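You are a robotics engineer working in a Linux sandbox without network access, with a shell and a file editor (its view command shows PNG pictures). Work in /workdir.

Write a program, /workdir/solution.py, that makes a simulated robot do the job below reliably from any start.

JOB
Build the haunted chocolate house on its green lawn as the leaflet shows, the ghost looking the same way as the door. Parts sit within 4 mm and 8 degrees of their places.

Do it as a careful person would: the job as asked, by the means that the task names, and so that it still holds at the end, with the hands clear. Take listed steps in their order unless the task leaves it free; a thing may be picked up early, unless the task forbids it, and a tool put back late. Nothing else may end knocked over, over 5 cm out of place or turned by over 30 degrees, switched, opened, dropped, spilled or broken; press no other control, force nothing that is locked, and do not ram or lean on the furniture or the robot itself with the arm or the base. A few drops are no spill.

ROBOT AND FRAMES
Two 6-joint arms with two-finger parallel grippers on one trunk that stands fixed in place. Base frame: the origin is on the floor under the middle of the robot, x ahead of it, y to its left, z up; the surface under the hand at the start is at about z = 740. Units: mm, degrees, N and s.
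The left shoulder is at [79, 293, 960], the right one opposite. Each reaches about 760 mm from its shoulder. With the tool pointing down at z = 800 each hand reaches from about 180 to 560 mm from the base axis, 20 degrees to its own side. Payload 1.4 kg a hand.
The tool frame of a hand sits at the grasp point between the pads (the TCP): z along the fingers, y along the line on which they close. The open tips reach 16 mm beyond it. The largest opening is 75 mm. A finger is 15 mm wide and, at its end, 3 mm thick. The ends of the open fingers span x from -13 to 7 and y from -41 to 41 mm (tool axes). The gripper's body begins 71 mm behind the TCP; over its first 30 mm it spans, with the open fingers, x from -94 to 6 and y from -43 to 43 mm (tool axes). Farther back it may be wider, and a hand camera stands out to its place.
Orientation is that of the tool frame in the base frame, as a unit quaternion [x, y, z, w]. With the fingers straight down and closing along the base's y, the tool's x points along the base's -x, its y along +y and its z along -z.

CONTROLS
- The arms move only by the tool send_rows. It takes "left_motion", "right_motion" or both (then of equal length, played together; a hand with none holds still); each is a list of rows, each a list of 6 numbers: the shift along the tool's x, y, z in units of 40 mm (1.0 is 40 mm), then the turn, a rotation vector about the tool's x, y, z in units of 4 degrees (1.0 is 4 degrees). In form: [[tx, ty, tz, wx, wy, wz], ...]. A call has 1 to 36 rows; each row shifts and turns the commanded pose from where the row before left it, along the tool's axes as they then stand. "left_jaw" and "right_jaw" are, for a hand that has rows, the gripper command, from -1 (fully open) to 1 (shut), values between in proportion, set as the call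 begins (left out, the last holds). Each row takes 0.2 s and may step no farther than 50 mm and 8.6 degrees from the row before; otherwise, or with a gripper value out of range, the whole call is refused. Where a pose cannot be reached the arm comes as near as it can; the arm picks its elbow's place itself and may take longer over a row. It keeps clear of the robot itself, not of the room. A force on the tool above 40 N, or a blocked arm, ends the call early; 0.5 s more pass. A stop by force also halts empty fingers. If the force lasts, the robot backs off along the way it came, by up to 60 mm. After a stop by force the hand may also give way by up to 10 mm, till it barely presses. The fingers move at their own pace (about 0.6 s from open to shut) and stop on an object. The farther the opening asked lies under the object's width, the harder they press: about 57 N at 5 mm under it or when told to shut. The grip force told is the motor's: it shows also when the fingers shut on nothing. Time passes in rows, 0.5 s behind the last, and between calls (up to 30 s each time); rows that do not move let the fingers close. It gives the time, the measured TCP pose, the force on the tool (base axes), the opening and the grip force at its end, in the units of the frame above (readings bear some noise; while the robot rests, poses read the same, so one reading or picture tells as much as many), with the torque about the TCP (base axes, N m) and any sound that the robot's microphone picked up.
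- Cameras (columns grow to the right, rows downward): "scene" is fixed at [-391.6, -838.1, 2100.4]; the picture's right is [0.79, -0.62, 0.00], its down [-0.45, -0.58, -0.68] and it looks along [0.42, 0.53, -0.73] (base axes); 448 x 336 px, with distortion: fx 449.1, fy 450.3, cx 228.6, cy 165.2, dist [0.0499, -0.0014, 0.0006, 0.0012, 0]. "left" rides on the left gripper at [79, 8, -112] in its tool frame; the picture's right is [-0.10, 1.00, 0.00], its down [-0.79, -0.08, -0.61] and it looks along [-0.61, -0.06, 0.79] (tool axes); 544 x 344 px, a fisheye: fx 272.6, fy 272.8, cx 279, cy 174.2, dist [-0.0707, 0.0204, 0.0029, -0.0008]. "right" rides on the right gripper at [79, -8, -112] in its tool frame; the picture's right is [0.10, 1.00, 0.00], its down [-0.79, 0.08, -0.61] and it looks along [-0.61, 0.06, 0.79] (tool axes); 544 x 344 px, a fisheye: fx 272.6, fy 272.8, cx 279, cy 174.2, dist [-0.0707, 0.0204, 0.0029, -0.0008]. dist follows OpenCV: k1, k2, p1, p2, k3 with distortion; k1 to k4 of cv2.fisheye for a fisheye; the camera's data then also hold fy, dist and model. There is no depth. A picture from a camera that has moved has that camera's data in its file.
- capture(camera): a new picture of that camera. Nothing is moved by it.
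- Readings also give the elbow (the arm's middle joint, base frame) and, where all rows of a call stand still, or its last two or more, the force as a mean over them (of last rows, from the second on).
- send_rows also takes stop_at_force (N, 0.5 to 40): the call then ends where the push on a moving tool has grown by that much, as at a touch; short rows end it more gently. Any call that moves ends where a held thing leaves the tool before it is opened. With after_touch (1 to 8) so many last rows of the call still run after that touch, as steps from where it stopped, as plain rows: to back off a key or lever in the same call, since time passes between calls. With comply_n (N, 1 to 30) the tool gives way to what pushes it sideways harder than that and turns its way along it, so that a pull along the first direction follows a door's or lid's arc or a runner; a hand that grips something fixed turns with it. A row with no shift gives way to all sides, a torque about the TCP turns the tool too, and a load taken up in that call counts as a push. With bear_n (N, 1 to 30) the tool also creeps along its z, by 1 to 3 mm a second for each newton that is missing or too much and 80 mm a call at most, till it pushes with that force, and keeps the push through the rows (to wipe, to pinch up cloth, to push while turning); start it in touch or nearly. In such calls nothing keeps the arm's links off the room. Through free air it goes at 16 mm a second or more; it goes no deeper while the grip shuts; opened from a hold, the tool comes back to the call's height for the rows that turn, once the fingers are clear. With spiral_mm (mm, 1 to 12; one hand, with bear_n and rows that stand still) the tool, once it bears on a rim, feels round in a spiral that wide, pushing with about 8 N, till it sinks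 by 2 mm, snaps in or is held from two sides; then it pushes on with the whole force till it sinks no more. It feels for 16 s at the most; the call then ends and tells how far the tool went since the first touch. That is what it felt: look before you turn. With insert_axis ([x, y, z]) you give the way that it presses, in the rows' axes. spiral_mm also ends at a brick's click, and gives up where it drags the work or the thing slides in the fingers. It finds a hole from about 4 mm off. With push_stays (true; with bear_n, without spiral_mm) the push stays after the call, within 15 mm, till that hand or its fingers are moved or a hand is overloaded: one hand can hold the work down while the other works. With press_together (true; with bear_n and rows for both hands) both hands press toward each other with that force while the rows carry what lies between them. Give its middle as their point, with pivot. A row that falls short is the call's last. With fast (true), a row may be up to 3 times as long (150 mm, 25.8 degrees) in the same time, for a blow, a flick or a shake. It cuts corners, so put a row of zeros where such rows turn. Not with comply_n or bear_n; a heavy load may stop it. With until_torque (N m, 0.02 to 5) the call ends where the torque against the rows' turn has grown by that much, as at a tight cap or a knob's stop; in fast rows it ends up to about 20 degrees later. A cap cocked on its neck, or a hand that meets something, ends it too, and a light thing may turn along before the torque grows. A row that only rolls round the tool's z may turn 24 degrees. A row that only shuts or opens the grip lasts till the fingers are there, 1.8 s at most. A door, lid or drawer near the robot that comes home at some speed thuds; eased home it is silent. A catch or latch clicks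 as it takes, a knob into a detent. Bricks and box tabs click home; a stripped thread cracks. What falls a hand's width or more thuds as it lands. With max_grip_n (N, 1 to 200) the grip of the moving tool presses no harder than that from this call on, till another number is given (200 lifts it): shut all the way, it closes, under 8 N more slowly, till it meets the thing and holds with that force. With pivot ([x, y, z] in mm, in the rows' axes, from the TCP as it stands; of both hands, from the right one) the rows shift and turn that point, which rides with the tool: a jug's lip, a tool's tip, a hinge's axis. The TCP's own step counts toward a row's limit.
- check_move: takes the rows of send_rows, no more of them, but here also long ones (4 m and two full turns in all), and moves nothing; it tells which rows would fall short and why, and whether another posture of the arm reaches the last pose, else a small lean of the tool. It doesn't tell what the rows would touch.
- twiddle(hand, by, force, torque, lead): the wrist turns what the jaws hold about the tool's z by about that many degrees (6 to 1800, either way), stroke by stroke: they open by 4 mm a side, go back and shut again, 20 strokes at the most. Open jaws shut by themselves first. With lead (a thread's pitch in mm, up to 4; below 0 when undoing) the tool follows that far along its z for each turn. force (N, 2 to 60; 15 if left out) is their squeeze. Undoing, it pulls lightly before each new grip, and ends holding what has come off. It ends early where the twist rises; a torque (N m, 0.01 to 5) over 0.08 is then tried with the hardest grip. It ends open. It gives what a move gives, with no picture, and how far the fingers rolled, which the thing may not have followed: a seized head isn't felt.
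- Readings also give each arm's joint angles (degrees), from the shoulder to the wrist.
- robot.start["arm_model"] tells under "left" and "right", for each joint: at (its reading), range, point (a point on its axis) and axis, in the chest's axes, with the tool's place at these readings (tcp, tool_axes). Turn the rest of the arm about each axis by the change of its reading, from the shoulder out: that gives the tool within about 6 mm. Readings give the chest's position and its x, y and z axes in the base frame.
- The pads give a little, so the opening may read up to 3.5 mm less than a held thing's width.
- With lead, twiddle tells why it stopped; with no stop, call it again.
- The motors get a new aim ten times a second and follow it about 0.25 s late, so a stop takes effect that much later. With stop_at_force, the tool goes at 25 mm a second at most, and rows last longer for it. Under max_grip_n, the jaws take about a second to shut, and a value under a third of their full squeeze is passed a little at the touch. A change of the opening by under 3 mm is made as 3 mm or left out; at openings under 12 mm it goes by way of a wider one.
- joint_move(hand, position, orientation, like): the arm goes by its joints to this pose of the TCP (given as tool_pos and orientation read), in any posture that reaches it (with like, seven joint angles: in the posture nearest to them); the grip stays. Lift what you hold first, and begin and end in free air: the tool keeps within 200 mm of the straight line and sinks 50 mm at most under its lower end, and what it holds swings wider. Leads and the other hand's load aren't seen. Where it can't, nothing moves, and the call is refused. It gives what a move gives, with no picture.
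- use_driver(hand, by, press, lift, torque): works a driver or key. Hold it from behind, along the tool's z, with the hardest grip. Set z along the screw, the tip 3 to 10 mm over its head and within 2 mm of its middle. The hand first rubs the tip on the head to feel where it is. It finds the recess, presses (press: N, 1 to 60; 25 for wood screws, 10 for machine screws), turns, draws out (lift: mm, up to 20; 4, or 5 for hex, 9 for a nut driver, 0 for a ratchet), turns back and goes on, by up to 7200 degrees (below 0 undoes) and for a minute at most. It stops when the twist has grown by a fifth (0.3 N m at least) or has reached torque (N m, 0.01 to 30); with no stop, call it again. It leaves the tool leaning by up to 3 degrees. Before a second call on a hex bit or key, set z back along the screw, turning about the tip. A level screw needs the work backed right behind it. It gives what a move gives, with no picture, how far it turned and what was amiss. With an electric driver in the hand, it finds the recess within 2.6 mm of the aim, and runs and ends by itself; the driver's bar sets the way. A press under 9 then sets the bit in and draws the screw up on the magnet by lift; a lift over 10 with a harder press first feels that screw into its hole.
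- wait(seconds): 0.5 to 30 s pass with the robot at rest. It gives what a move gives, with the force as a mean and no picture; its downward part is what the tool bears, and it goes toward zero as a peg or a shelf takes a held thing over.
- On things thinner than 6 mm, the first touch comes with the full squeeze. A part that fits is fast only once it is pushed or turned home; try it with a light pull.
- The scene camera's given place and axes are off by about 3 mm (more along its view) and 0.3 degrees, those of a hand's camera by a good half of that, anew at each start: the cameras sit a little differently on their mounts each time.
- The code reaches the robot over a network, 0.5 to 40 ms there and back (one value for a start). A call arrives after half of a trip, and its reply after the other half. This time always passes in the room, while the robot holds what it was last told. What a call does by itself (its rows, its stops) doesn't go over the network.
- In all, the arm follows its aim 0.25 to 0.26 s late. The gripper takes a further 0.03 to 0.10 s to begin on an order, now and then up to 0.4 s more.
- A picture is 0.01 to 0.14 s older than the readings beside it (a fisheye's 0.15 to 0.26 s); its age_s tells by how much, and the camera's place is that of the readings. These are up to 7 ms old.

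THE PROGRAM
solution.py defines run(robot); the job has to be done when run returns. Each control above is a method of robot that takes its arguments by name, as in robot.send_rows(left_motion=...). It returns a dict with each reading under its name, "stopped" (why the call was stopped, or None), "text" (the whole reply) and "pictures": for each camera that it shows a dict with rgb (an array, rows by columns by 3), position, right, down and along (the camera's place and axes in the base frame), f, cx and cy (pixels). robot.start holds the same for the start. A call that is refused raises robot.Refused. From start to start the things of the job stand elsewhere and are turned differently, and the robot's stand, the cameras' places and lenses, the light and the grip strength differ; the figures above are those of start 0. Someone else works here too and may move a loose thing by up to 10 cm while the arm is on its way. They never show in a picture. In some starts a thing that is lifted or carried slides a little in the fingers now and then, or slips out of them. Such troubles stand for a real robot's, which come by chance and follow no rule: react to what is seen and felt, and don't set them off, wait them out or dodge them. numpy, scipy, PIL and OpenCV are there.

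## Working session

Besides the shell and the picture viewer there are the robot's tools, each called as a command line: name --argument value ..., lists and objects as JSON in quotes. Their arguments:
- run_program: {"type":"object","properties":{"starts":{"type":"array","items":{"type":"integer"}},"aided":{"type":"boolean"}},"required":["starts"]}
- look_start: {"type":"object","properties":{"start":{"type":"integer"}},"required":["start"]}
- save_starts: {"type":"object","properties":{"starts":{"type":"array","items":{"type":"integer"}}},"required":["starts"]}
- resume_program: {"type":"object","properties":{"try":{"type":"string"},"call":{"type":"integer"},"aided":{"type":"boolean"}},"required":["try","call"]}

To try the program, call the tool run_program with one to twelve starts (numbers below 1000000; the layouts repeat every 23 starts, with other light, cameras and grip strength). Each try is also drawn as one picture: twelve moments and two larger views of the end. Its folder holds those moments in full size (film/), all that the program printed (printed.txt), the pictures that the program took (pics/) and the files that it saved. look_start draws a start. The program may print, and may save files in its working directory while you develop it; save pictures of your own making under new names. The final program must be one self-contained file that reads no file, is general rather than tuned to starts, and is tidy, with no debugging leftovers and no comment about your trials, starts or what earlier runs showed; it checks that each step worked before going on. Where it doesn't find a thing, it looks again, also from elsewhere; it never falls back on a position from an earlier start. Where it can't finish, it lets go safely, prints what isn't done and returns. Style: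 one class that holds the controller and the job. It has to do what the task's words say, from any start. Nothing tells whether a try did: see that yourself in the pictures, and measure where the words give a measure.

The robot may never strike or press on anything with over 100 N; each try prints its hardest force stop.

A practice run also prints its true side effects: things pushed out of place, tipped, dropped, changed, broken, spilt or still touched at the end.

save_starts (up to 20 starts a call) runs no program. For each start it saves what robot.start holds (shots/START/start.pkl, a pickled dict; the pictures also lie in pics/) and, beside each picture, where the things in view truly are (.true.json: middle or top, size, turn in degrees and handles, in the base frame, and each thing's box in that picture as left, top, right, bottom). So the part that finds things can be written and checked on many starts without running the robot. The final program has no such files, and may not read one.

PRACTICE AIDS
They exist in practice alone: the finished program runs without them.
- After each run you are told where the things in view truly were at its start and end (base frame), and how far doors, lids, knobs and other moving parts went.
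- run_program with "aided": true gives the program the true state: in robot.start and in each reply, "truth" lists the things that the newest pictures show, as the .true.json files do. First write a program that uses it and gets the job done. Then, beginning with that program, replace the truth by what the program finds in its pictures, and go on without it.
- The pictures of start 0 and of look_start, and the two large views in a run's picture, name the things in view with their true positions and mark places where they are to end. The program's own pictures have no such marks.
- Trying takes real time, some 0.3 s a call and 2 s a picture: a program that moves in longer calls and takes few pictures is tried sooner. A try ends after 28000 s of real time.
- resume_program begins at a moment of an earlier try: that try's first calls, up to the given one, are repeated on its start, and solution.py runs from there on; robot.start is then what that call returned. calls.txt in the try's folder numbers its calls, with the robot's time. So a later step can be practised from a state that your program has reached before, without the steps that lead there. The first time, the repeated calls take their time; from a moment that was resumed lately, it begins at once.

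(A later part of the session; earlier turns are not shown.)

```bash
cd /workdir && head -c 28000 src/p2.py
```

```text
# ---------------------------------------------------------------- the job

RACK = (('tombstone', -28, -96), ('tombstone', 28, -96), ('side wall', 0, -48), ('side wall', 0, 0),
        ('door gable', 0, 48), ('moon gable', 0, 96))
LOOSE = ('roof', 'tower', 'spire', 'ghost', 'pumpkin')
TRAYS = ('lawn', 'block')
POINTED = ('spire', 'ghost', 'pumpkin')
ROUND = ('tower', *POINTED)
LEAFLET_AREA = (620, 960), (-200, 480)
SURVEY = ((560, -330, -20), (330, -330, 20), (330, -60, 30), (580, -60, 20),
          (580, 170, -20), (330, 170, -30), (380, 430, 40), (580, 420, -10))

# The leaflet's steps: each part with its place (x, y, z, heading) on the lawn; the spire's is on the tower.
STEPS = (('side wall', (-76, 22, 6, 90)), ('side wall', (26, 22, 6, 90)), ('moon gable', (-25, 63, 6, 0)),
         ('door gable', (-25, -19, 6, 0)), ('roof', (-25, 22, 66, 0)), ('tower', (80, 32, 6, 0)),
         ('spire', (0, 0, 109, 0)), ('tombstone', (-54, -60, 6, 0)), ('tombstone', (-96, -60, 6, 0)),
         ('pumpkin', (28, -56, 6, 0)), ('ghost', (88, -48, 6, 0)))

# What has to come off again before a part can be put right.
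COVERS = {'side wall': 'roof', 'moon gable': 'roof', 'door gable': 'roof', 'tower': 'spire'}

# Half the width and the depth of each tab or peg.
FOOT = {'side wall': (26, 10), 'moon gable': (40, 10), 'door gable': (40, 10), 'tombstone': (13, 10),
        'tower': (20, 10), 'spire': (13.5, 9), 'ghost': (14, 10), 'pumpkin': (11, 10)}

# Grasps: the grasp point, the hand's headings, the width between the pads, the most that they may open beyond it
# and a cost. A tray is pinched by the web between two of its holes, or between a hole and its side.
FACES, EDGES, ALL_ROUND = (0, 180), (90, 270), range(0, 360, 15)
GRASPS = {
    'side wall': [((0, 0, 54), FACES, 8, 24, 0), ((-14, 0, 54), FACES, 8, 24, 0.6), ((14, 0, 54), FACES, 8, 24, 0.6),
                  ((0, 0, 54), EDGES, 72, 3, 4)],
    'moon gable': [((0, 0, 88), FACES, 8, 24, 0)],
    'door gable': [((0, 0, 88), FACES, 8, 24, 0)],
    'tombstone': [((0, 0, 38), FACES, 8, 24, 0), ((0, 0, 47), FACES, 8, 24, 0.7),
                  ((0, 0, 36), EDGES, 30, 24, 0.2)],
    'roof': [((0, 0, 81), EDGES, 19, 24, 0), ((0, 0, 87), FACES, 19, 24, 0.5),
             ((0, 0, 86), (45, 225), 26.5, 24, 1.5), ((0, 0, 86), (135, 315), 26.5, 24, 1.5)],
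    'tower': [((0, 0, 100), ALL_ROUND, 40, 24, 0)],
    'spire': [((0, 0, 22), ALL_ROUND, 46, 24, 0)],
    'ghost': [((0, 0, 33), ALL_ROUND, 31, 24, 0), ((0, 0, 43), ALL_ROUND, 29.5, 24, 1.5)],
    'pumpkin': [((0, 0, 31), ALL_ROUND, 39.5, 24, 0)],
    'block': [((0, -24, 18), FACES, 39, 5, 0)],
    'lawn': [((46, 32, 16), EDGES, 31, 5, 0.3), ((-54, -39.5, 16), FACES, 32, 5, 0.6),
             ((84.3, -11.6, 16), (5.7, 185.7), 49, 17, 0), ((56.5, -52.2, 16), (97.6, 277.6), 39.4, 12, 0.5),
             ((-96, -74.7, 16), FACES, 20.5, 5, 0.8), ((88, -72.7, 16), FACES, 24.6, 14, 0.8),
             ((112.7, -48, 16), EDGES, 24.6, 14, 0.8)],
}
LEANS = range(-72, 73, 8)

# Pinches for a part that has fallen over: the point, the line along which the fingers close and the width there.
GABLE_PINCHES = [((side * x, 0, z), (0, 1, 0), 8) for side in (-1, 1) for x, z in ((42, 24), (38, 66))]
PINCHES = {
    'side wall': [((0, 0, 32), (0, 0, 1), 64), ((-14, 0, 32), (0, 0, 1), 64), ((14, 0, 32), (0, 0, 1), 64),
                  *(((x, 0, z), (0, 1, 0), 8) for x in (-24, 24) for z in (22, 52))],
    'moon gable': GABLE_PINCHES, 'door gable': GABLE_PINCHES,
    'tombstone': [((0, 0, 15), (1, 0, 0), 30), ((0, 0, 24), (1, 0, 0), 30), ((0, 0, 9), (0, 1, 0), 8)],
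    'roof': [((side * x, y, z), (0.67 * side, 0, 0.74), 5) for side in (-1, 1)
             for x, y, z in ((55.5, 0, 11.7), (37, -42, 28.5), (37, 42, 28.5))],
    'tower': [((0, 0, 55), (1, 0, 0), 40), ((0, 0, 35), (1, 0, 0), 40)],
    'spire': [((0, 0, 13), (1, 0, 0), 46)],
    'ghost': [((0, 0, 15), (1, 0, 0), 33), ((0, 0, 26), (1, 0, 0), 30)],
    'pumpkin': [((0, 0, 22), (1, 0, 0), 39.5), ((0, 0, 23), (0.9, 0, 0.44), 38.5), ((0, 0, 23), (0.9, 0, -0.44), 38.5)],
}
# Poses in which a hand may offer a thing to the other one.
MEETINGS = np.tile(np.eye(4), (5000, 1, 1))
MEETINGS[:, :3, :3] = Rotation.random(len(MEETINGS), random_state=0).as_matrix()
MEETINGS[:, :3, 3] = np.random.default_rng(0).uniform((300, -220, 850), (520, 220, 1020), (len(MEETINGS), 3))
# The ways along which a fallen part may be pushed, and the tool's poses about its fingertips meanwhile.
PUSHES = turn(Z, np.arange(0, 360, 15))[:, None, :3, 0] * np.arange(0, 81, 8)[:, None]
PUSHERS = (turn(Z, np.arange(0, 360, 30))[:, None] @ turn(Y, [-45, -22, 0, 22, 45]) @ DOWN @ shift(z=-16)).reshape(-1, 4, 4)
WITHDRAWAL = np.array([shift(z=-z) for z in (0, 10, 22, 38, 58, 85)])
GRIP, DRAG_GRIP = 30.0, 45.0
HOPELESS, AWKWARD, HANDING_ON, DRAG_COST = 40.0, 10.0, 3.0, 2.5
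RISE, DIP, WEB_DEPTH, FREE_AIR, ARMS_APART = 14.0, 5.0, 7.5, 16.0, 14.0
DIP_STEPS = np.c_[np.sin(np.arange(1, 13) * np.pi / 3) * np.linspace(1.2, 2.4, 12), np.linspace(2.5, -4, 12)]
WIGGLE = np.array([(0, 2, 0, 0, 0, 1), (-2, 0, 0, 0, -1, 0), (0, -2, 0, 0, 0, -1), (2, 0, 0, 0, 1, 0), (0, 1, 0, 0, 0, -1),
                   (-1, 0, 0, 0, 1, 0), (0, -1, 0, 0, 0, 1), (1, 0, 0, 0, -1, 0), (0, 0, 0, 0, 0, 0)])
ATTEMPTS = 24
WAY_STEPS = np.array([0, 7, 15, 25, 36, 50, 65, 82, 100, 125])
AROUND = turn(Z, np.arange(0, 360, 30))[:, :3, 0]
BEARINGS = box((-1, 0, 1), (-1, 1), (-1, 0.3, 2))
# How far the shoulder lifts at the start and at the end of a way, and how steeply.
ARCHES = [(0, 0, 1)] + [(*lifts, steepness) for steepness in (1, 3) for lifts in
                        ((10, 10), (22, 10), (10, 22), (22, 22), (36, 22), (22, 36), (36, 36), (55, 55))]
READY, PARKED = np.array([[0.0, 5.0, 85.0, 65.0, 90.0, 0.0], [-55.0, -15.0, 115.0, 80.0, 90.0, 0.0]])
# The shifts (x, y, heading) that a tray may be dragged by, and the cost of a step to a neighbouring one.
MOVES = np.stack(np.mgrid[-280:81:20, -240:241:20, -180:181:10], -1)
SPARSE_MOVES = ~(MOVES % (40, 40, 20)).any(-1) | (np.abs(MOVES) <= (20, 20, 10)).all(-1)
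MOVE_COST = length(np.stack(np.mgrid[-1:2, -1:2, -1:2], -1) * [0.12, 0.12, 0.15])
ROW = np.array([40, 40, 40, 4, 4, 4])

FACE = np.array([(-5.5, -13, 42.4), (5.5, -13, 42.4), (0, -14.7, 32.4)])
FACINGS = np.arange(-180, 180, 1.0)
DRIFT = np.array([1.5, 1.5, 1.5, 0.24, 0.24, 0.24])
JOLT = np.array([4, 4, 4, 1, 1, 1])
CREEP = np.array([0, 0.2, 0, 0, 0, 0])
# Errors that all of a thing's outline shares: in its pose, in the width of its edges (pixels) and in its size.
OUTLINE_ERROR = np.array([0.12, 0.12, 0.12, 0.1, 0.1, 0.1, 0.3, 0.008])


def spread(*deviations):
    return np.diag(np.square(deviations, dtype=float))


def foot_ends(kind, tool):
    """The two ends of a tab or peg, either of which may go into the hole first, and the lean that lowers it by DIP."""
    half = FOOT[kind][0]
    heading = np.degrees(np.arctan2(-tool[0, 1], tool[1, 1])) if kind in ROUND else 0
    return turn(Z, heading + np.array([0, 180])) @ shift(half), np.degrees(np.arcsin(min(DIP / (2 * half), 0.2)))


def on_table(pose):
    """The nearest pose that stands upright on the table."""
    return shift(*pose[:2, 3], TABLE) @ turn(Z, np.degrees(np.arctan2(pose[1, 0], pose[0, 0])))


def table_grid(area, stride):
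    return np.stack(np.meshgrid(np.arange(*area[0], stride), np.arange(*area[1], stride), TABLE), -1).reshape(-1, 3)


def distinct(thing, scored, apart, count):
    """The best of some scored poses of a thing that differ from each other by this distance."""
    ends = thing.shape.middle + thing.shape.radius * np.array([(0, 0, 1), (0, 0, -1), (thing.kind not in ROUND, 0, 0)])
    chosen = []
    for score, pose in sorted(scored, key=lambda entry: -entry[0]):
        if all(length(apply(pose, ends) - apply(other, ends)).max() > apart for _, other in chosen):
            chosen.append((score, pose))
            if len(chosen) == count:
                break
    return chosen


def list_grasps(kind):
    """All grasps of a thing, with the tool's pose in its frame. On a tray the fingertips reach into its holes."""
    grasps, tip = [], skin(gripper_bodies(0.0)[-1], 2.0)
    tools = turn(Y, LEANS) @ DOWN
    for tool, points in zip(tools, apply(tools, tip)) if kind in TRAYS else ():
        sunk = points[points[:, 2] < points[:, 2].min() + WEB_DEPTH]
        tool[:3, 3] = -(sunk[:, 0].min() + sunk[:, 0].max()) / 2, 0, -sunk[:, 2].max()
    for point, headings, width, spare, cost in GRASPS.get(kind, ()):
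        for heading, (lean, tool) in itertools.product(headings, zip(LEANS, tools)):
            grasps.append(Record(point=point, pose=shift(*point) @ turn(Z, heading) @ tool, width=width, spare=spare,
                                 cost=cost + (lean / 35) ** 2 + (lean / 62) ** 8 + 9 * (kind in TRAYS and lean > 0),
                                 failures=0, pinch=False, sink=0))
    return grasps


class Builder:
    """Finds the parts, moves the arms and builds the house."""

    def __init__(self, robot):
        self.robot = robot
        self.reply = robot.start
        self.frames = []
        self.covariance = np.zeros((0, 0))
        self.arms = {hand: self.add_arm(hand) for hand in SIDE}
        self.watcher, self.resting, self.edge = None, True, 340.0
        self.things = []
        self.lawn, self.block, self.leaflet, self.tips = map(self.add_thing, (*TRAYS, 'leaflet', 'fingertips'))
        for kind, x, y in RACK:
            self.add_thing(kind, self.block, shift(x, y, 8), spread(0.4, 0.4, 0.1, 0.4, 0.1, 0.3))
        for kind in LOOSE:
            self.add_thing(kind)
        self.parts, self.block_home = [], None
        for kind, spot in STEPS:
            part = next(thing for thing in self.things if thing.kind == kind and thing.spot is None)
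            part.base, part.spot = self.parts[-1] if kind == 'spire' else self.lawn, spot
            self.parts.append(part)
        self.roof, self.tower, self.ghost = (next(part for part in self.parts if part.kind == kind)
                                             for kind in ('roof', 'tower', 'ghost'))

    # ------------------------------------------------------------ what is known: a tree of uncertain frames

    def add_frame(self, parent, pose, covariance, **more):
        size = len(self.covariance)
        frame = Record(parent=parent, pose=pose, span=slice(size, size + 6), arm=None)
        vars(frame).update(more)
        self.covariance = np.pad(self.covariance, (0, 6))
        self.covariance[frame.span, frame.span] = covariance
        self.frames.append(frame)
        return frame

    def add_arm(self, hand):
        """An arm with its errors. At the start they leave the tool's place as it is read."""
        tool = self.read_tool(hand)
        arm = Record(hand=hand, command=tool, joints=arm_joints(hand, tool), offsets=np.zeros(6), held=None, grasp=None,
                     gap=self.reply[hand + '_finger_gap'], table=np.array([5.0, 0.26, -0.45], np.float32), parked=False)
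        arm.mount = between(tool, self.camera_pose(self.reply['pictures'][hand]))
        arm.mount[:3, 3] = CAMERA_PLACE * [1, SIDE[hand], 1]
        arm.base = self.add_frame(None, np.eye(4), spread(3.5, 3.5, 3, 0.3, 0.7, 0.3))
        arm.chain = self.add_frame(arm.base, np.eye(4), spread(0.6, 1, 0.6, 3.2, 1.8, 1.8), arm=arm)
        arm.flange = self.add_frame(arm.chain, shift(1, 0, -3), spread(2.5, 2.5, 3.5, 0.4, 0.4, 0.4))
        arm.tool = self.add_frame(arm.flange, np.eye(4), spread(*DRIFT))
        arm.camera = self.add_frame(arm.tool, arm.mount, spread(1.4, 1.4, 1.8, 0.17, 0.17, 0.17))
        pose, rates = self.relative(None, arm.chain)
        change, first = np.eye(len(self.covariance)), arm.base.span.start
        change[first:first + 3, first + 3:] = -pose[:3, :3] @ rates[:3, first + 3:]
        self.covariance = change @ self.covariance @ change.T
        return arm

    def add_thing(self, kind, parent=None, pose=None, covariance=0.0):
        thing = self.add_frame(parent, pose, covariance, kind=kind, number=len(self.things), shape=MODELS[kind],
                               support=0.0, shown=0, missed=False, dropped=None, origin=None, attempts=0, misses=0, halts=0,
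                               doubt=1.0, face=np.zeros(len(FACINGS)), grasps=list_grasps(kind), base=None, spot=None)
        self.things.append(thing)
        return thing

    def read_tool(self, hand):
        pose = shift(*self.reply[hand + '_tool_pos'])
        pose[:3, :3] = Rotation.from_quat(self.reply[hand + '_orientation']).as_matrix()
        return pose

    @staticmethod
    def camera_pose(picture):
        pose = shift(*picture['position'])
        pose[:3, :3] = Rotation.from_matrix(np.array([picture[k] for k in ('right', 'down', 'along')]).T).as_matrix()
        return pose

    def locate(self, frame):
        """A frame's pose in the room, and the small step in the room's axes that each error gives it."""
        if frame is None:
            return np.eye(4), np.zeros((6, len(self.covariance)))
        pose, rates = self.locate(frame.parent)
        if frame.arm:
            arm = frame.arm
            *joints, pose = pose @ np.array(arm_frames(arm.hand, arm.joints + arm.offsets))
            rates[:, frame.span] = np.transpose([adjoint(joint)[:, 3 + axis] for joint, axis in zip(joints, JOINT_AXES)])
            rates[:, frame.span] *= joint_signs(arm.hand)
        else:
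            pose = pose @ frame.pose
            rates[:, frame.span] = adjoint(pose)
        return pose, rates

    def place(self, frame):
        if frame is None:
            return np.eye(4)
        own = arm_frames(frame.arm.hand, frame.arm.joints + frame.arm.offsets)[-1] if frame.arm else frame.pose
        return self.place(frame.parent) @ own

    def relative(self, base, frame):
        """A frame's pose in another, and the small step in its own axes that each error gives it."""
        (base_pose, base_rates), (pose, rates) = self.locate(base), self.locate(frame)
        return between(base_pose, pose), adjoint(np.linalg.inv(pose)) @ (rates - base_rates)

    def known(self, frame):
        return frame is None or (frame.pose is not None and self.known(frame.parent))

    def family(self, thing):
        return [thing] + [member for child in self.things if child.parent is thing for member in self.family(child)]

    def correct(self, errors):
        for frame in self.frames:
            if frame.arm:
                frame.arm.offsets = frame.arm.offsets + errors[frame.span]
            elif frame.pose is not None and errors[frame.span].any():
                frame.pose = frame.pose @ as_pose(errors[frame.span])

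    def remember(self):
        return ([(frame.parent, frame.pose) for frame in self.frames], [arm.offsets for arm in self.arms.values()],
                self.covariance.copy())

    def restore(self, memory):
        for frame, (parent, pose) in zip(self.frames, memory[0]):
            frame.parent, frame.pose = parent, pose
        for arm, offsets in zip(self.arms.values(), memory[1]):
            arm.offsets = offsets
        self.covariance = memory[2].copy()

    def loosen(self, frame, covariance):
        self.covariance[frame.span, frame.span] += covariance

    def renew(self, frame, kept, covariance):
        """Keeps a part of a frame's error, given as a matrix, and adds a new one."""
        self.covariance[frame.span] = kept @ self.covariance[frame.span]
        self.covariance[:, frame.span] = self.covariance[:, frame.span] @ kept.T
        self.loosen(frame, covariance)

    def reset(self, frame, parent, pose, covariance):
        frame.parent, frame.pose = parent, pose
        self.renew(frame, np.zeros((6, 6)), covariance)

    def hand_over(self, thing, parent):
        """Makes a thing move with another frame from now on."""
        thing.pose, rates = self.relative(parent, thing)
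        thing.parent = parent
        change = np.eye(len(self.covariance))
        change[thing.span] = rates
        self.covariance = change @ self.covariance @ change.T

    def follow(self, arm, joints):
        """Takes new joint readings. The part of the arm's error that holds for one posture fades as the arm moves.

        Even a short move takes up the play of the joints that bear no weight.
        """
        moved, arm.joints = length(joints - arm.joints), joints
        swing, *_, tool = arm_frames(arm.hand, joints)
        aside, play = np.r_[swing[:3, 1] @ tool[:3, :3], 0, 0, 0], 0.3 * (1 - np.exp(-moved))
        kept = np.exp(-moved / 60) * (np.eye(6) - play * (np.outer(aside, aside) + np.diag([0, 0, 0, 1, 1, 1])))
        arm.tool.pose = as_pose(kept @ as_step(arm.tool.pose))
        self.renew(arm.tool, kept, spread(*DRIFT) - kept @ spread(*DRIFT) @ kept)

    def take_readings(self, reply):
        self.reply = reply
        for arm in self.arms.values():
            arm.gap = reply[arm.hand + '_finger_gap']
            self.follow(arm, arm_joints(arm.hand, self.read_tool(arm.hand)))

    def body(self, arm, joints):
        """An arm in a posture, as models with their poses."""
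        frames = arm.base.pose @ np.array(arm_frames(arm.hand, joints + arm.offsets))
        frames[-1] = self.tool_at(arm, joints)
        return [(shape, frames[k]) for k, shape in LINKS.items()] + [(gripper(round(arm.gap)), frames[-1])]

    # ------------------------------------------------------------ seeing

    def make_view(self, arm, picture):
        """A picture with the odds of each colour, and the parts of the robot that may hide something in it."""
        other, camera = self.arms[OTHER[arm.hand]], self.place(arm.camera)
        screens = [(gripper(round(arm.gap)), self.place(arm.tool)), (ROBOT_TRUNK, np.eye(4)), *self.body(other, other.joints)]
        rgb = picture['rgb'].astype(np.float32)
        view = Record(arm=arm, joints=arm.joints, lens=picture, rgb=rgb,
                      screens=[(shape, between(camera, pose)) for shape, pose in screens])
        shade = shades(cv2.GaussianBlur(rgb, (0, 0), 0.8))
        view.table = self.table_shade(view, shade)
        shade -= view.table
        odds = np.stack([likeness(shade, colour) ** 7 / COLOUR_VOLUME[colour] for colour in COLOUR.values()])
        view.odds = odds / (odds.sum(0) + 2.0)
        return view

    def table_shade(self, view, shade):
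        """The commonest light wooden shade where the table should show; it gives the picture's exposure and cast."""
        height, width = shade.shape[:2]
        pixels = np.stack(np.meshgrid(np.arange(4, width, 8), np.arange(4, height, 8)), -1).reshape(-1, 2)
        rays, camera = to_rays(view.lens, pixels), self.place(view.arm.camera)
        heading = rays @ camera[:3, :3].T
        spots = camera[:3, 3] + heading * ((TABLE - camera[2, 3]) / np.minimum(heading[:, 2], -0.01))[:, None]
        values = shade[pixels[:, 1], pixels[:, 0]]
        bare = ((spots[:, 0] > self.edge + 10) & (spots[:, 0] < 720) & (np.abs(spots[:, 1]) < 600) & (rays[:, 2] > 0.55)
                & np.isinf(self.cast(view, rays)[0]) & (values[:, 1] > 0.05) & (values[:, 2] < -0.25) & (values[:, 0] > 4.3))
        if bare.sum() >= 20:
            values = values[bare]
            alike = length((values[:, None, 1:] - values[:, 1:]) / (0.03, 0.05)) < 1
            values = values[alike[alike.sum(1).argmax()]]
            view.arm.table = np.r_[np.percentile(values[:, 0], 70), values[:, 1:].mean(0)].astype(np.float32)
        return view.arm.table

    def cast(self, view, rays):
        """The depth, the colour and the number of the thing that each ray meets first (-1: none, or the robot)."""
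        camera = self.place(view.arm.camera)
        depth = np.min([first_hits(shape, pose, rays)[0] for shape, pose in view.screens], 0)
        colour, owner = np.where(np.isinf(depth), -1, COLOUR['black']), np.full(len(rays), -1)
        for number, thing in enumerate(self.things):
            if self.known(thing):
                reach, piece = first_hits(thing.shape, between(camera, self.place(thing)), rays)
                nearer = reach < depth
                depth[nearer], colour[nearer], owner[nearer] = reach[nearer], thing.shape.colours[piece[nearer]], number
        return depth, colour, owner

    @staticmethod
    def framed(view, pixels):
        inside = ((pixels > 5) & (pixels < np.array(view.rgb.shape[1::-1]) - 6)).all(-1)
        return inside & (length(pixels - (view.lens['cx'], view.lens['cy'])) < 268)

    def outline(self, view, things, spacing=4.0):
        """The points where the picture should show a border between two colours on these things."""
        camera, parts = self.place(view.arm.camera), []
        for thing in things:
            pose = between(camera, self.place(thing))
            points, pixels, normals, piece, crease = contour(thing.shape, pose, view.lens, spacing / (1 + 0.6 * self.in_hand(thing)))
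            wall = ((pixels - to_pixels(view.lens, apply(pose, points - [0, 0, 10]))) * normals).sum(1)
            inner = np.where((thing.kind == 'tower') & at_tower_windows(points), COLOUR['wood'], thing.shape.colours[piece])
            parts.append((np.full(len(points), thing.number), points, pixels, normals, crease, wall, inner,
                          length(apply(pose, points))))
        owner, points, pixels, normals, crease, wall, inner, depth = map(np.concatenate, zip(*parts))
        framed = self.framed(view, pixels) & (inner != COLOUR['wood'])
        framed &= (owner != self.lawn.number) | (points[:, 2] > 1)  # the side of the lawn's plate mirrors the table
        framed &= (inner != COLOUR['hole']) | (wall < 0.3) | (wall > 2.5)  # a sliver of a hole's wall blurs its rim
        line = Record(owner=owner, crease=crease, points=points, pixels=pixels, normals=normals, inner=inner, depth=depth)
        line = self.select(line, framed)
        probes = line.pixels + np.array([-2.0, 0.7, 2.5])[:, None, None] * line.normals
        depth, colour, owner = (values.reshape(3, -1) for values in self.cast(view, to_rays(view.lens, probes.reshape(-1, 2))))
        line.outer = np.where(colour[2] == COLOUR['wood'], -1, colour[2])
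        own = (owner[0] == line.owner) & (colour[0] == line.inner)
        free = ((colour[1:] != line.inner) & ((depth[1:] > line.depth - 3) | (owner[1:] == line.owner))).all(0)
        free = np.where(line.crease, (owner[2] == line.owner) & (np.abs(depth[1] - line.depth) < 3), free)
        alike = (line.inner == COLOUR['grey']) & (line.outer == COLOUR['hole'])
        return self.select(line, own & free & ~alike & (colour[1] == colour[2]) & (colour[2] != COLOUR['black']))

    @staticmethod
    def select(line, chosen):
        return Record(**{name: values[chosen] for name, values in vars(line).items()})

    def members(self, view, line):
        """For each thing on an outline: the thing, its points' places in the outline, its pose and its error rates."""
        for number in np.unique(line.owner):
            thing = self.things[number]
            yield (thing, line.owner == number, *self.relative(view.arm.camera, thing))

    def align(self, view, line):
        """Searches the likely errors, the most telling first, for those that lay an outline on its colours.

        Returns them with the match (up to 1).
        """
        line = self.select(line, np.unique(np.linspace(0, len(line.owner) - 1, 120).astype(int)))
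        rates = np.zeros((len(line.owner), 2, len(self.covariance)))
        for _, own, pose, errors in self.members(view, line):
            rates[own] = pixel_rates(view.lens, pose, line.points[own]) @ errors
        across = (rates * line.normals[..., None]).sum(1)
        sizes, shapes = np.linalg.eigh(across @ self.covariance @ across.T)
        sizes, shapes = np.sqrt(np.maximum(sizes[:-7:-1], 1e-9)), shapes[:, :-7:-1]
        modes = self.covariance @ across.T @ shapes / sizes
        moves, sizes = rates @ modes, sizes / np.sqrt(len(shapes))
        hollow = line.inner == COLOUR['hole']
        colour, normals = np.where(hollow, line.outer, line.inner), np.where(hollow[:, None], -line.normals, line.normals)
        height, width = view.rgb.shape[:2]

        def match(amounts, apart):
            pixels = line.pixels + np.einsum('pak,nk->npa', moves, amounts)
            total = 0
            for offset in (-apart, -apart / 2, apart / 2, apart):
                column, row = np.moveaxis(np.rint(pixels + offset * normals).astype(int), -1, 0)
                total = total - np.sign(offset) * view.odds[colour, row.clip(0, height - 1), column.clip(0, width - 1)]
            return total.mean(1) / 2 - 0.006 * (amounts ** 2).sum(1)

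        amounts = np.zeros(len(sizes))
        rough = float(np.clip(1.5 * sizes[2], 3, 10))
        for pair, apart, span in (([0, 1], rough, 3.3), ([2, 3], rough, 3.0), ([0, 1], 4, 1.0), ([4, 5], 3, 3.0),
                                  ([2, 3], 3, 1.0), ([0, 1], 3, 0.3)):
            counts = np.minimum(span * sizes[pair] / (apart / 3), 22).astype(int)
            trials = np.tile(amounts, ((2 * counts + 1).prod(), 1))
            trials[:, pair] += list(itertools.product(*(np.linspace(-span, span, 2 * n + 1) * (n > 0) for n in counts)))
            amounts = trials[match(trials, apart).argmax()]
        return modes @ amounts, match(amounts[None], 3)[0]

    def fit(self, view, things, by_colour=True):
        """Updates everything with the edges of these things. Returns the share of their outline that was met."""
        for thing in things:
            thing.support, thing.shown = 0.0, 0
        line = self.outline(view, things)
        if len(line.owner) < 10:
            return 0.0
        size = len(self.covariance)
        errors = self.align(view, line)[0] if by_colour else np.zeros(size)
        self.correct(errors)
        for reach in (6, 3, 2):
            line = self.outline(view, things)
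            if len(line.owner) < 10:
                return 0.0
            misses, quality = find_edges(view, line.pixels, line.normals, line.inner, line.outer, reach)
            members = []
            for thing, own, pose, rates in self.members(view, line):
                across = (pixel_rates(view.lens, pose, line.points[own]) * line.normals[own, :, None]).sum(1)
                nearer = across[:, :3] @ (np.linalg.inv(pose)[:3, 3] - thing.shape.middle) * (thing.kind not in TRAYS)
                members.append((thing, own, across, rates, np.c_[across, np.ones(len(across)), nearer] * OUTLINE_ERROR))
            left, change = misses.copy(), np.zeros(size)
            for tolerance in (reach / 2, reach / 3, reach / 5):
                weights = np.where(quality > 0.08, quality, 0) / (1 + (left / tolerance) ** 2) ** 2 / 0.35 ** 2
                information, pull, shared = np.zeros((size, size)), np.zeros(size), np.zeros((len(left), len(left)))
                for _, own, across, rates, biases in members:
                    common = biases.T * weights[own]
                    share = biases @ np.linalg.solve(np.eye(len(common)) + common @ biases, common)
                    weighted, shared[np.ix_(own, own)] = across.T * weights[own] @ (np.eye(len(share)) - share), share
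                    information += rates.T @ weighted @ across @ rates
                    pull += rates.T @ weighted @ misses[own]
                after = np.linalg.solve(np.eye(size) + self.covariance @ information, self.covariance)
                change = after @ (pull + information @ errors) - errors
                for _, own, across, rates, _ in members:
                    left[own] = misses[own] - across @ rates @ change
                left -= (shared @ left).clip(-0.7, 0.7)
            self.correct(change)
            errors = errors + change
        self.covariance = (after + after.T) / 2
        met = (quality > 0.12) & (np.abs(left) < 1.0)
        for thing, own, *_ in members:
            thing.support, thing.shown = met[own].mean(), own.sum()
        view.fits = getattr(view, 'fits', []) + [(line, misses, quality, l
```

```bash
cd /workdir && tail -c +27900 src/p2.py
```

```text
met[own].mean(), own.sum()
        view.fits = getattr(view, 'fits', []) + [(line, misses, quality, left)]
        return met.mean()

    def try_fit(self, view, thing, enough):
        """Fits a thing and all that it carries; keeps the result only if enough of the outline is met."""
        memory = self.remember()
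        support = self.fit(view, self.family(thing))
        if support < enough:
            self.restore(memory)
        return support

    def calibrate(self, view):
        """Finds how the camera sits on its hand from the open fingertips in its picture."""
        without_tips = Record(**dict(vars(view), screens=[(dark(gripper_bodies(OPEN, 2.0)[:-2]), view.screens[0][1])]))
        self.reset(self.tips, view.arm.tool, np.eye(4), spread(0.7, 0.2, 0.7, 0.3, 0.3, 0.3))
        self.try_fit(without_tips, self.tips, 0.5)
        self.reset(self.tips, None, None, 0.0)

    def read_face(self, view, ghost):
        """Adds up, for every way that the ghost may look, how dark the places of its eyes and mouth are. Old views fade."""
        pose = between(self.place(view.arm.camera), self.place(ghost))
        spots = apply(turn(Z, FACINGS), FACE)
        outward = unit(spots * [1, 1, 0]) @ pose[:3, :3].T
        seen = apply(pose, spots)
        depth, _, owner = self.cast(view, unit(seen).reshape(-1, 3))
        facing = -(unit(seen) * outward).sum(-1)
        weight = np.clip(4 * facing - 0.3, 0, 1) * (owner == ghost.number).reshape(facing.shape)
        bright = cv2.GaussianBlur(shades(view.rgb)[..., 0], (0, 0), max(0.5, 350 / length(pose[:3, 3])))
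        above, centre, below = (sample(bright, to_pixels(view.lens, apply(pose, spots + [0, 0, z]))) for z in (5.5, 0, -5.5))
        weight *= self.framed(view, to_pixels(view.lens, seen))
        darkness = (weight * (np.clip(np.minimum(above, below) - centre, 0, 0.8) - 0.04)).sum(1)
        ghost.face += ndimage.gaussian_filter1d(darkness, 6, mode='wrap')
        ghost.face *= 4 / max(ghost.face.max(), 4)

    def clues(self, view):
        """For every third pixel of a view: the odds of each colour, and the depth and colour of what is known there."""
        self.follow(view.arm, view.joints)
        pixels = np.stack(np.meshgrid(np.arange(1, view.rgb.shape[1], 3), np.arange(1, view.rgb.shape[0], 3)), -1)
        depth, colour, _ = (values.reshape(pixels.shape[:2])
                            for values in self.cast(view, to_rays(view.lens, pixels.reshape(-1, 2))))
        camera = np.linalg.inv(self.place(view.arm.camera)).astype(np.float32)
        odds = np.array([cv2.blur(odds, (3, 3)) for odds in view.odds])
        odds[COLOUR['green']] = cv2.dilate(odds[[COLOUR['green'], COLOUR['moss']]].sum(0), np.ones((5, 5)))
        return Record(camera=camera, lens=view.lens, depth=depth, colour=colour, framed=self.framed(view, pixels),
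                      odds=odds[:, 1::3, 1::3])

    def stands_shown(self, thing, views):
        """Spots on the table at which an upright thing's colours show in these views, the best first, and their spacing.

        Each spot comes as the thing's poses there, turned about the middle of its colours.
        """
        thing.pose = np.eye(4)
        members = [(member.shape, self.place(member)) for member in self.family(thing)]
        thing.pose, dull = None, ('wood', 'grey', 'cream') if thing is self.block and len(members) > 3 else ('wood',)
        inner = np.vstack([apply(pose, (corners + corners.mean(0)) / 2) for shape, pose in members
                           for corners, colour in shape.pieces[:shape.bodies] if colour not in dull])
        inner = inner[np.linspace(0, len(inner) - 1, 16).astype(int)]
        outer = np.vstack([apply(pose, shape.corners) for shape, pose in members])
        outer = outer[(outer @ AROUND.T).argmax(0)]
        outer = outer * [1, 1, 0] + [0, 0, inner[:, 2].mean()] + AROUND * (8 + 0.2 * (outer * AROUND).sum(1))[:, None]
        colours = sorted({colour for shape, _ in members for colour in shape.colours} - {COLOUR[name] for name in dull})
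        clues = [self.clues(view) for view in views]
        for clue in clues:
            bare = clue.framed & (clue.colour < 0)
            clue.image = np.dstack([clue.odds[colours].sum(0) * bare, bare])
        stride = np.ptp(outer[:, :2], axis=0).min() * (0.22 if thing.kind in ROUND else 0.12)
        grid, found, best = table_grid(LEAFLET_AREA if thing is self.leaflet else WORK_AREA, stride), [], []
        centred = shift(y=-inner[:, 1].mean() * (thing is self.block))
        for yaw in self.yaws(thing, 30):
            points = (grid[:, None] + apply(turn(Z, yaw) @ centred, np.vstack([inner, outer]))).astype(np.float32)
            total = sum(sample(clue.image, (to_pixels(clue.lens, apply(clue.camera, points)) - 1) / 3) for clue in clues)
            within, without = total[:, :len(inner)].sum(1), total[:, len(inner):].sum(1)
            score = within[:, 0] / (within[:, 1] + 0.3 * len(inner)) - without[:, 0] / (without[:, 1] + 1)
            found += [(score[k], grid[k], yaw) for k in np.argsort(-score)[:40]]
        for score, spot, yaw in sorted(found, key=lambda entry: -entry[0]):
            if score > 0.08 and all(length(spot - other) > 3 * stride for other, _ in best):
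                best.append((spot, yaw))
        yaws = self.yaws(thing, 15)
        return [shift(*spot) @ turn(Z, np.roll(yaws, -np.searchsorted(yaws, yaw))) @ centred for spot, yaw in best[:5]], stride

    def yaws(self, thing, step):
        if thing is self.leaflet:
            return np.arange(-120, -59, step)
        return np.arange(0, 1 if thing.kind in ROUND else 180 if thing.kind == 'roof' else 360, step)

    def suppose(self, thing, stand, stride):
        """Stands a thing on the table in the mind, about a stride from where it may be."""
        self.reset(thing, None, stand, spread(stride, stride, 0.3, 0.1, 0.1, 0 if thing.kind in ROUND else 7))

    def facing(self, thing, views):
        """The views that should show a thing, the best first."""
        sizes = []
        for view in views:
            self.follow(view.arm, view.joints)
            sizes.append(len(self.outline(view, self.family(thing)).owner))
        return [views[k] for k in np.argsort(sizes)[::-1] if sizes[k] >= 12]

    def confirm(self, thing, views):
        """Fits a thing in each of these views. Returns the share of its outline that was met."""
        met = shown = 0
        for view in views:
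            self.follow(view.arm, view.joints)
            support = self.try_fit(view, thing, 0.55)
            count = sum(member.shown for member in self.family(thing))
            met, shown = met + support * count, shown + count
        return met / (shown + 8)

    def settle_on(self, thing, memory):
        """Ends a search with what it has found. Returns whether the thing is known."""
        self.restore(memory)
        self.take_readings(self.reply)
        thing.face, thing.missed = np.zeros(len(FACINGS)), False
        return thing.pose is not None

    def seek(self, thing, views):
        """Finds a thing that stands on the table in these views. It stays unknown unless its outline is met well."""
        thing.parent = None
        stands, stride = self.stands_shown(thing, views)
        blank = self.remember()
        best = 0.6 if thing.kind in TRAYS else 0.5, blank
        for poses in stands:
            self.suppose(thing, poses[0], stride)
            ranked, matches = self.facing(thing, views), []
            for pose in poses if ranked else ():
                self.follow(ranked[0].arm, ranked[0].joints)
                self.suppose(thing, pose, stride)
                line = self.outline(ranked[0], self.family(thing), spacing=7.0)
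                if len(line.owner) >= 6:
                    errors, match = self.align(ranked[0], line)
                    matches.append((match, thing.pose @ as_pose(errors[thing.span] * [1, 1, 0, 0, 0, 1])))
            for _, pose in sorted(matches, key=lambda entry: -entry[0])[:3]:
                self.suppose(thing, pose, stride)
                best = max(best, (self.confirm(thing, ranked[:5]), self.remember()), key=lambda entry: entry[0])
                self.restore(blank)
            self.restore(blank)
            if best[0] > 0.7:
                break
        return self.settle_on(thing, best[1])

    @staticmethod
    def colour_match(thing, clues, poses):
        """How much of what is not yet explained in some views a part would explain at these poses; about 1 at best."""
        (points, normals, colours), scores = surface(thing.kind), 0
        for clue in clues:
            local = clue.camera @ poses.astype(np.float32)
            seen = apply(local, points)
            depth = length(seen)
            area = -np.einsum('npk,npk->np', normals @ local[:, :3, :3].swapaxes(1, 2), seen) / depth ** 3
            column, row = np.moveaxis((to_pixels(clue.lens, seen) / 3).astype(int), -1, 0)
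            row, column = row.clip(0, len(clue.depth) - 1), column.clip(0, len(clue.depth[0]) - 1)
            odds = clue.odds[colours, row, column]
            gains = odds * (clue.colour[row, column] != colours) - 0.4 * (1 - odds)
            scores += (gains * area.clip(0) * clue.framed[row, column] * (depth < clue.depth[row, column] + 4)).mean(1)
        return scores * 4e5 / len(clues)

    def lies_shown(self, thing, clues):
        """Poses of any kind at which a part's colours show best, with their scores; by random search."""
        middle, radius, random = thing.shape.middle, thing.shape.radius, np.random.default_rng(thing.attempts)

        def rated(middles, attitudes):
            """The poses, none of them sunk into the table, and their scores. Nothing stands on its tip."""
            poses = np.tile(np.eye(4), (len(middles), 1, 1))
            poses[:, :3, :3], poses[:, :3, 3] = attitudes, middles - attitudes @ middle
            height = apply(poses, thing.shape.corners)[..., 2].min(1) - TABLE
            poses[:, 2, 3] -= height.clip(max=0)
            steady = (poses[:, 2, 2] > -0.9) | (thing.kind not in POINTED)
            return poses, self.colour_match(thing, clues, poses) * (1 - height.clip(0) / 400) * steady

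        grid = table_grid(((self.edge, WORK_AREA[0][1]), WORK_AREA[1]), 8)[:, None] + np.outer([8, 25, 50, 90], [0, 0, 1])
        glow, found = 0, []
        for clue in clues:
            news = sum(clue.odds[colour] * (clue.colour != colour) for colour in set(surface(thing.kind)[2])) * clue.framed
            news = cv2.blur(news, (int(radius / 5),) * 2)
            glow += np.sqrt(sample(news, to_pixels(clue.lens, apply(clue.camera, grid)) / 3).clip(0))
        for _ in range(3):
            spot = grid.reshape(-1, 3)[glow.argmax()]
            glow[length((grid - spot)[..., :2]) < 1.5 * radius] = 0
            rests = turn(Z, random.uniform(0, 360, 2000)) @ turn(X, random.choice([0, 90, 90, -90], 2000))
            attitudes = np.vstack([rests, MEETINGS[:2000]])[:, :3, :3]
            poses, scores = rated(spot + random.normal(size=(len(attitudes), 3)) * (3 + radius / 6), attitudes)
            found += zip(scores, poses)
        seeds = np.array([pose for _, pose in distinct(thing, found, 0.6 * radius, 30)])
        for stride in np.geomspace(0.2, 0.015, 20):
            steps = random.normal(size=(len(seeds), 50, 6)) * stride * (np.arange(50) > 0)[:, None]
            turns = Rotation.from_rotvec(1.3 * steps[..., 3:].reshape(-1, 3)).as_matrix()
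            poses, scores = rated((apply(seeds, middle[None]) + 0.7 * radius * steps[..., :3]).reshape(-1, 3),
                                  turns @ seeds[:, :3, :3].repeat(50, 0))
            chosen = scores.reshape(-1, 50).argmax(1) + 50 * np.arange(len(seeds))
            seeds = poses[chosen]
        return distinct(thing, zip(scores[chosen], seeds), 0.4 * radius, 8)

    def seek_fallen(self, thing, views):
        """Finds a part in these views, however it lies. It stays unknown unless two views show its outline well."""
        clues, about = {id(view): self.clues(view) for view in views}, adjoint(shift(*thing.shape.middle))
        guesses, blank = self.lies_shown(thing, clues.values()), self.remember()
        best, doubt = (0.0, blank), about @ spread(3, 3, 3, 8, 8, 8 * (thing.kind not in ROUND)) @ about.T
        for _, pose in guesses:
            self.reset(thing, None, pose, doubt)
            ranked, supports, merit = self.facing(thing, views), [], 1.0
            for view in ranked if len(ranked) >= 2 and self.confirm(thing, ranked) > 0.4 else ():
                supports.append(self.confirm(thing, [view]))
                clues[id(view)].camera = np.linalg.inv(self.place(view.arm.camera)).astype(np.float32)
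                merit += self.colour_match(thing, [clues[id(view)]], thing.pose[None])[0] / max(guesses[0][0], 0.1)
                merit += (supports[-1] - 0.4) * thing.shown / thing.shape.radius
            if sum(support > 0.5 for support in supports) >= 2:
                self.loosen(thing, doubt / 9)
                best = max(best, (merit, self.remember()), key=lambda entry: entry[0])
            self.restore(blank)
        return self.settle_on(thing, best[1])

    def find_edge(self, views):
        """Finds where the table begins: before that the pictures show something else, or nothing."""
        xs = np.arange(WORK_AREA[0][0], 400, 3.0)
        grid = np.stack(np.meshgrid(xs, np.arange(-400, 501, 10.0), TABLE), -1)[:, :, 0]
        votes = np.full(grid.shape[:2], -0.02)
        for view in views:
            self.follow(view.arm, view.joints)
            rays = unit(apply(np.linalg.inv(self.place(view.arm.camera)), grid))
            pixels = to_pixels(view.lens, rays)
            bare = self.framed(view, pixels) & (self.cast(view, rays.reshape(-1, 3))[1] < 0).reshape(votes.shape)
            votes += bare * (sample(view.odds[COLOUR['table']], pixels) - 0.3)
        self.take_readings(self.reply)
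        feet = [apply(thing.pose, thing.shape.corners)[:, 0].min() for thing in self.things
                if thing.parent is None and thing.pose is not None]
        self.edge = min(xs[np.cumsum(votes.sum(0)).argmin()] + 3, *feet)
```

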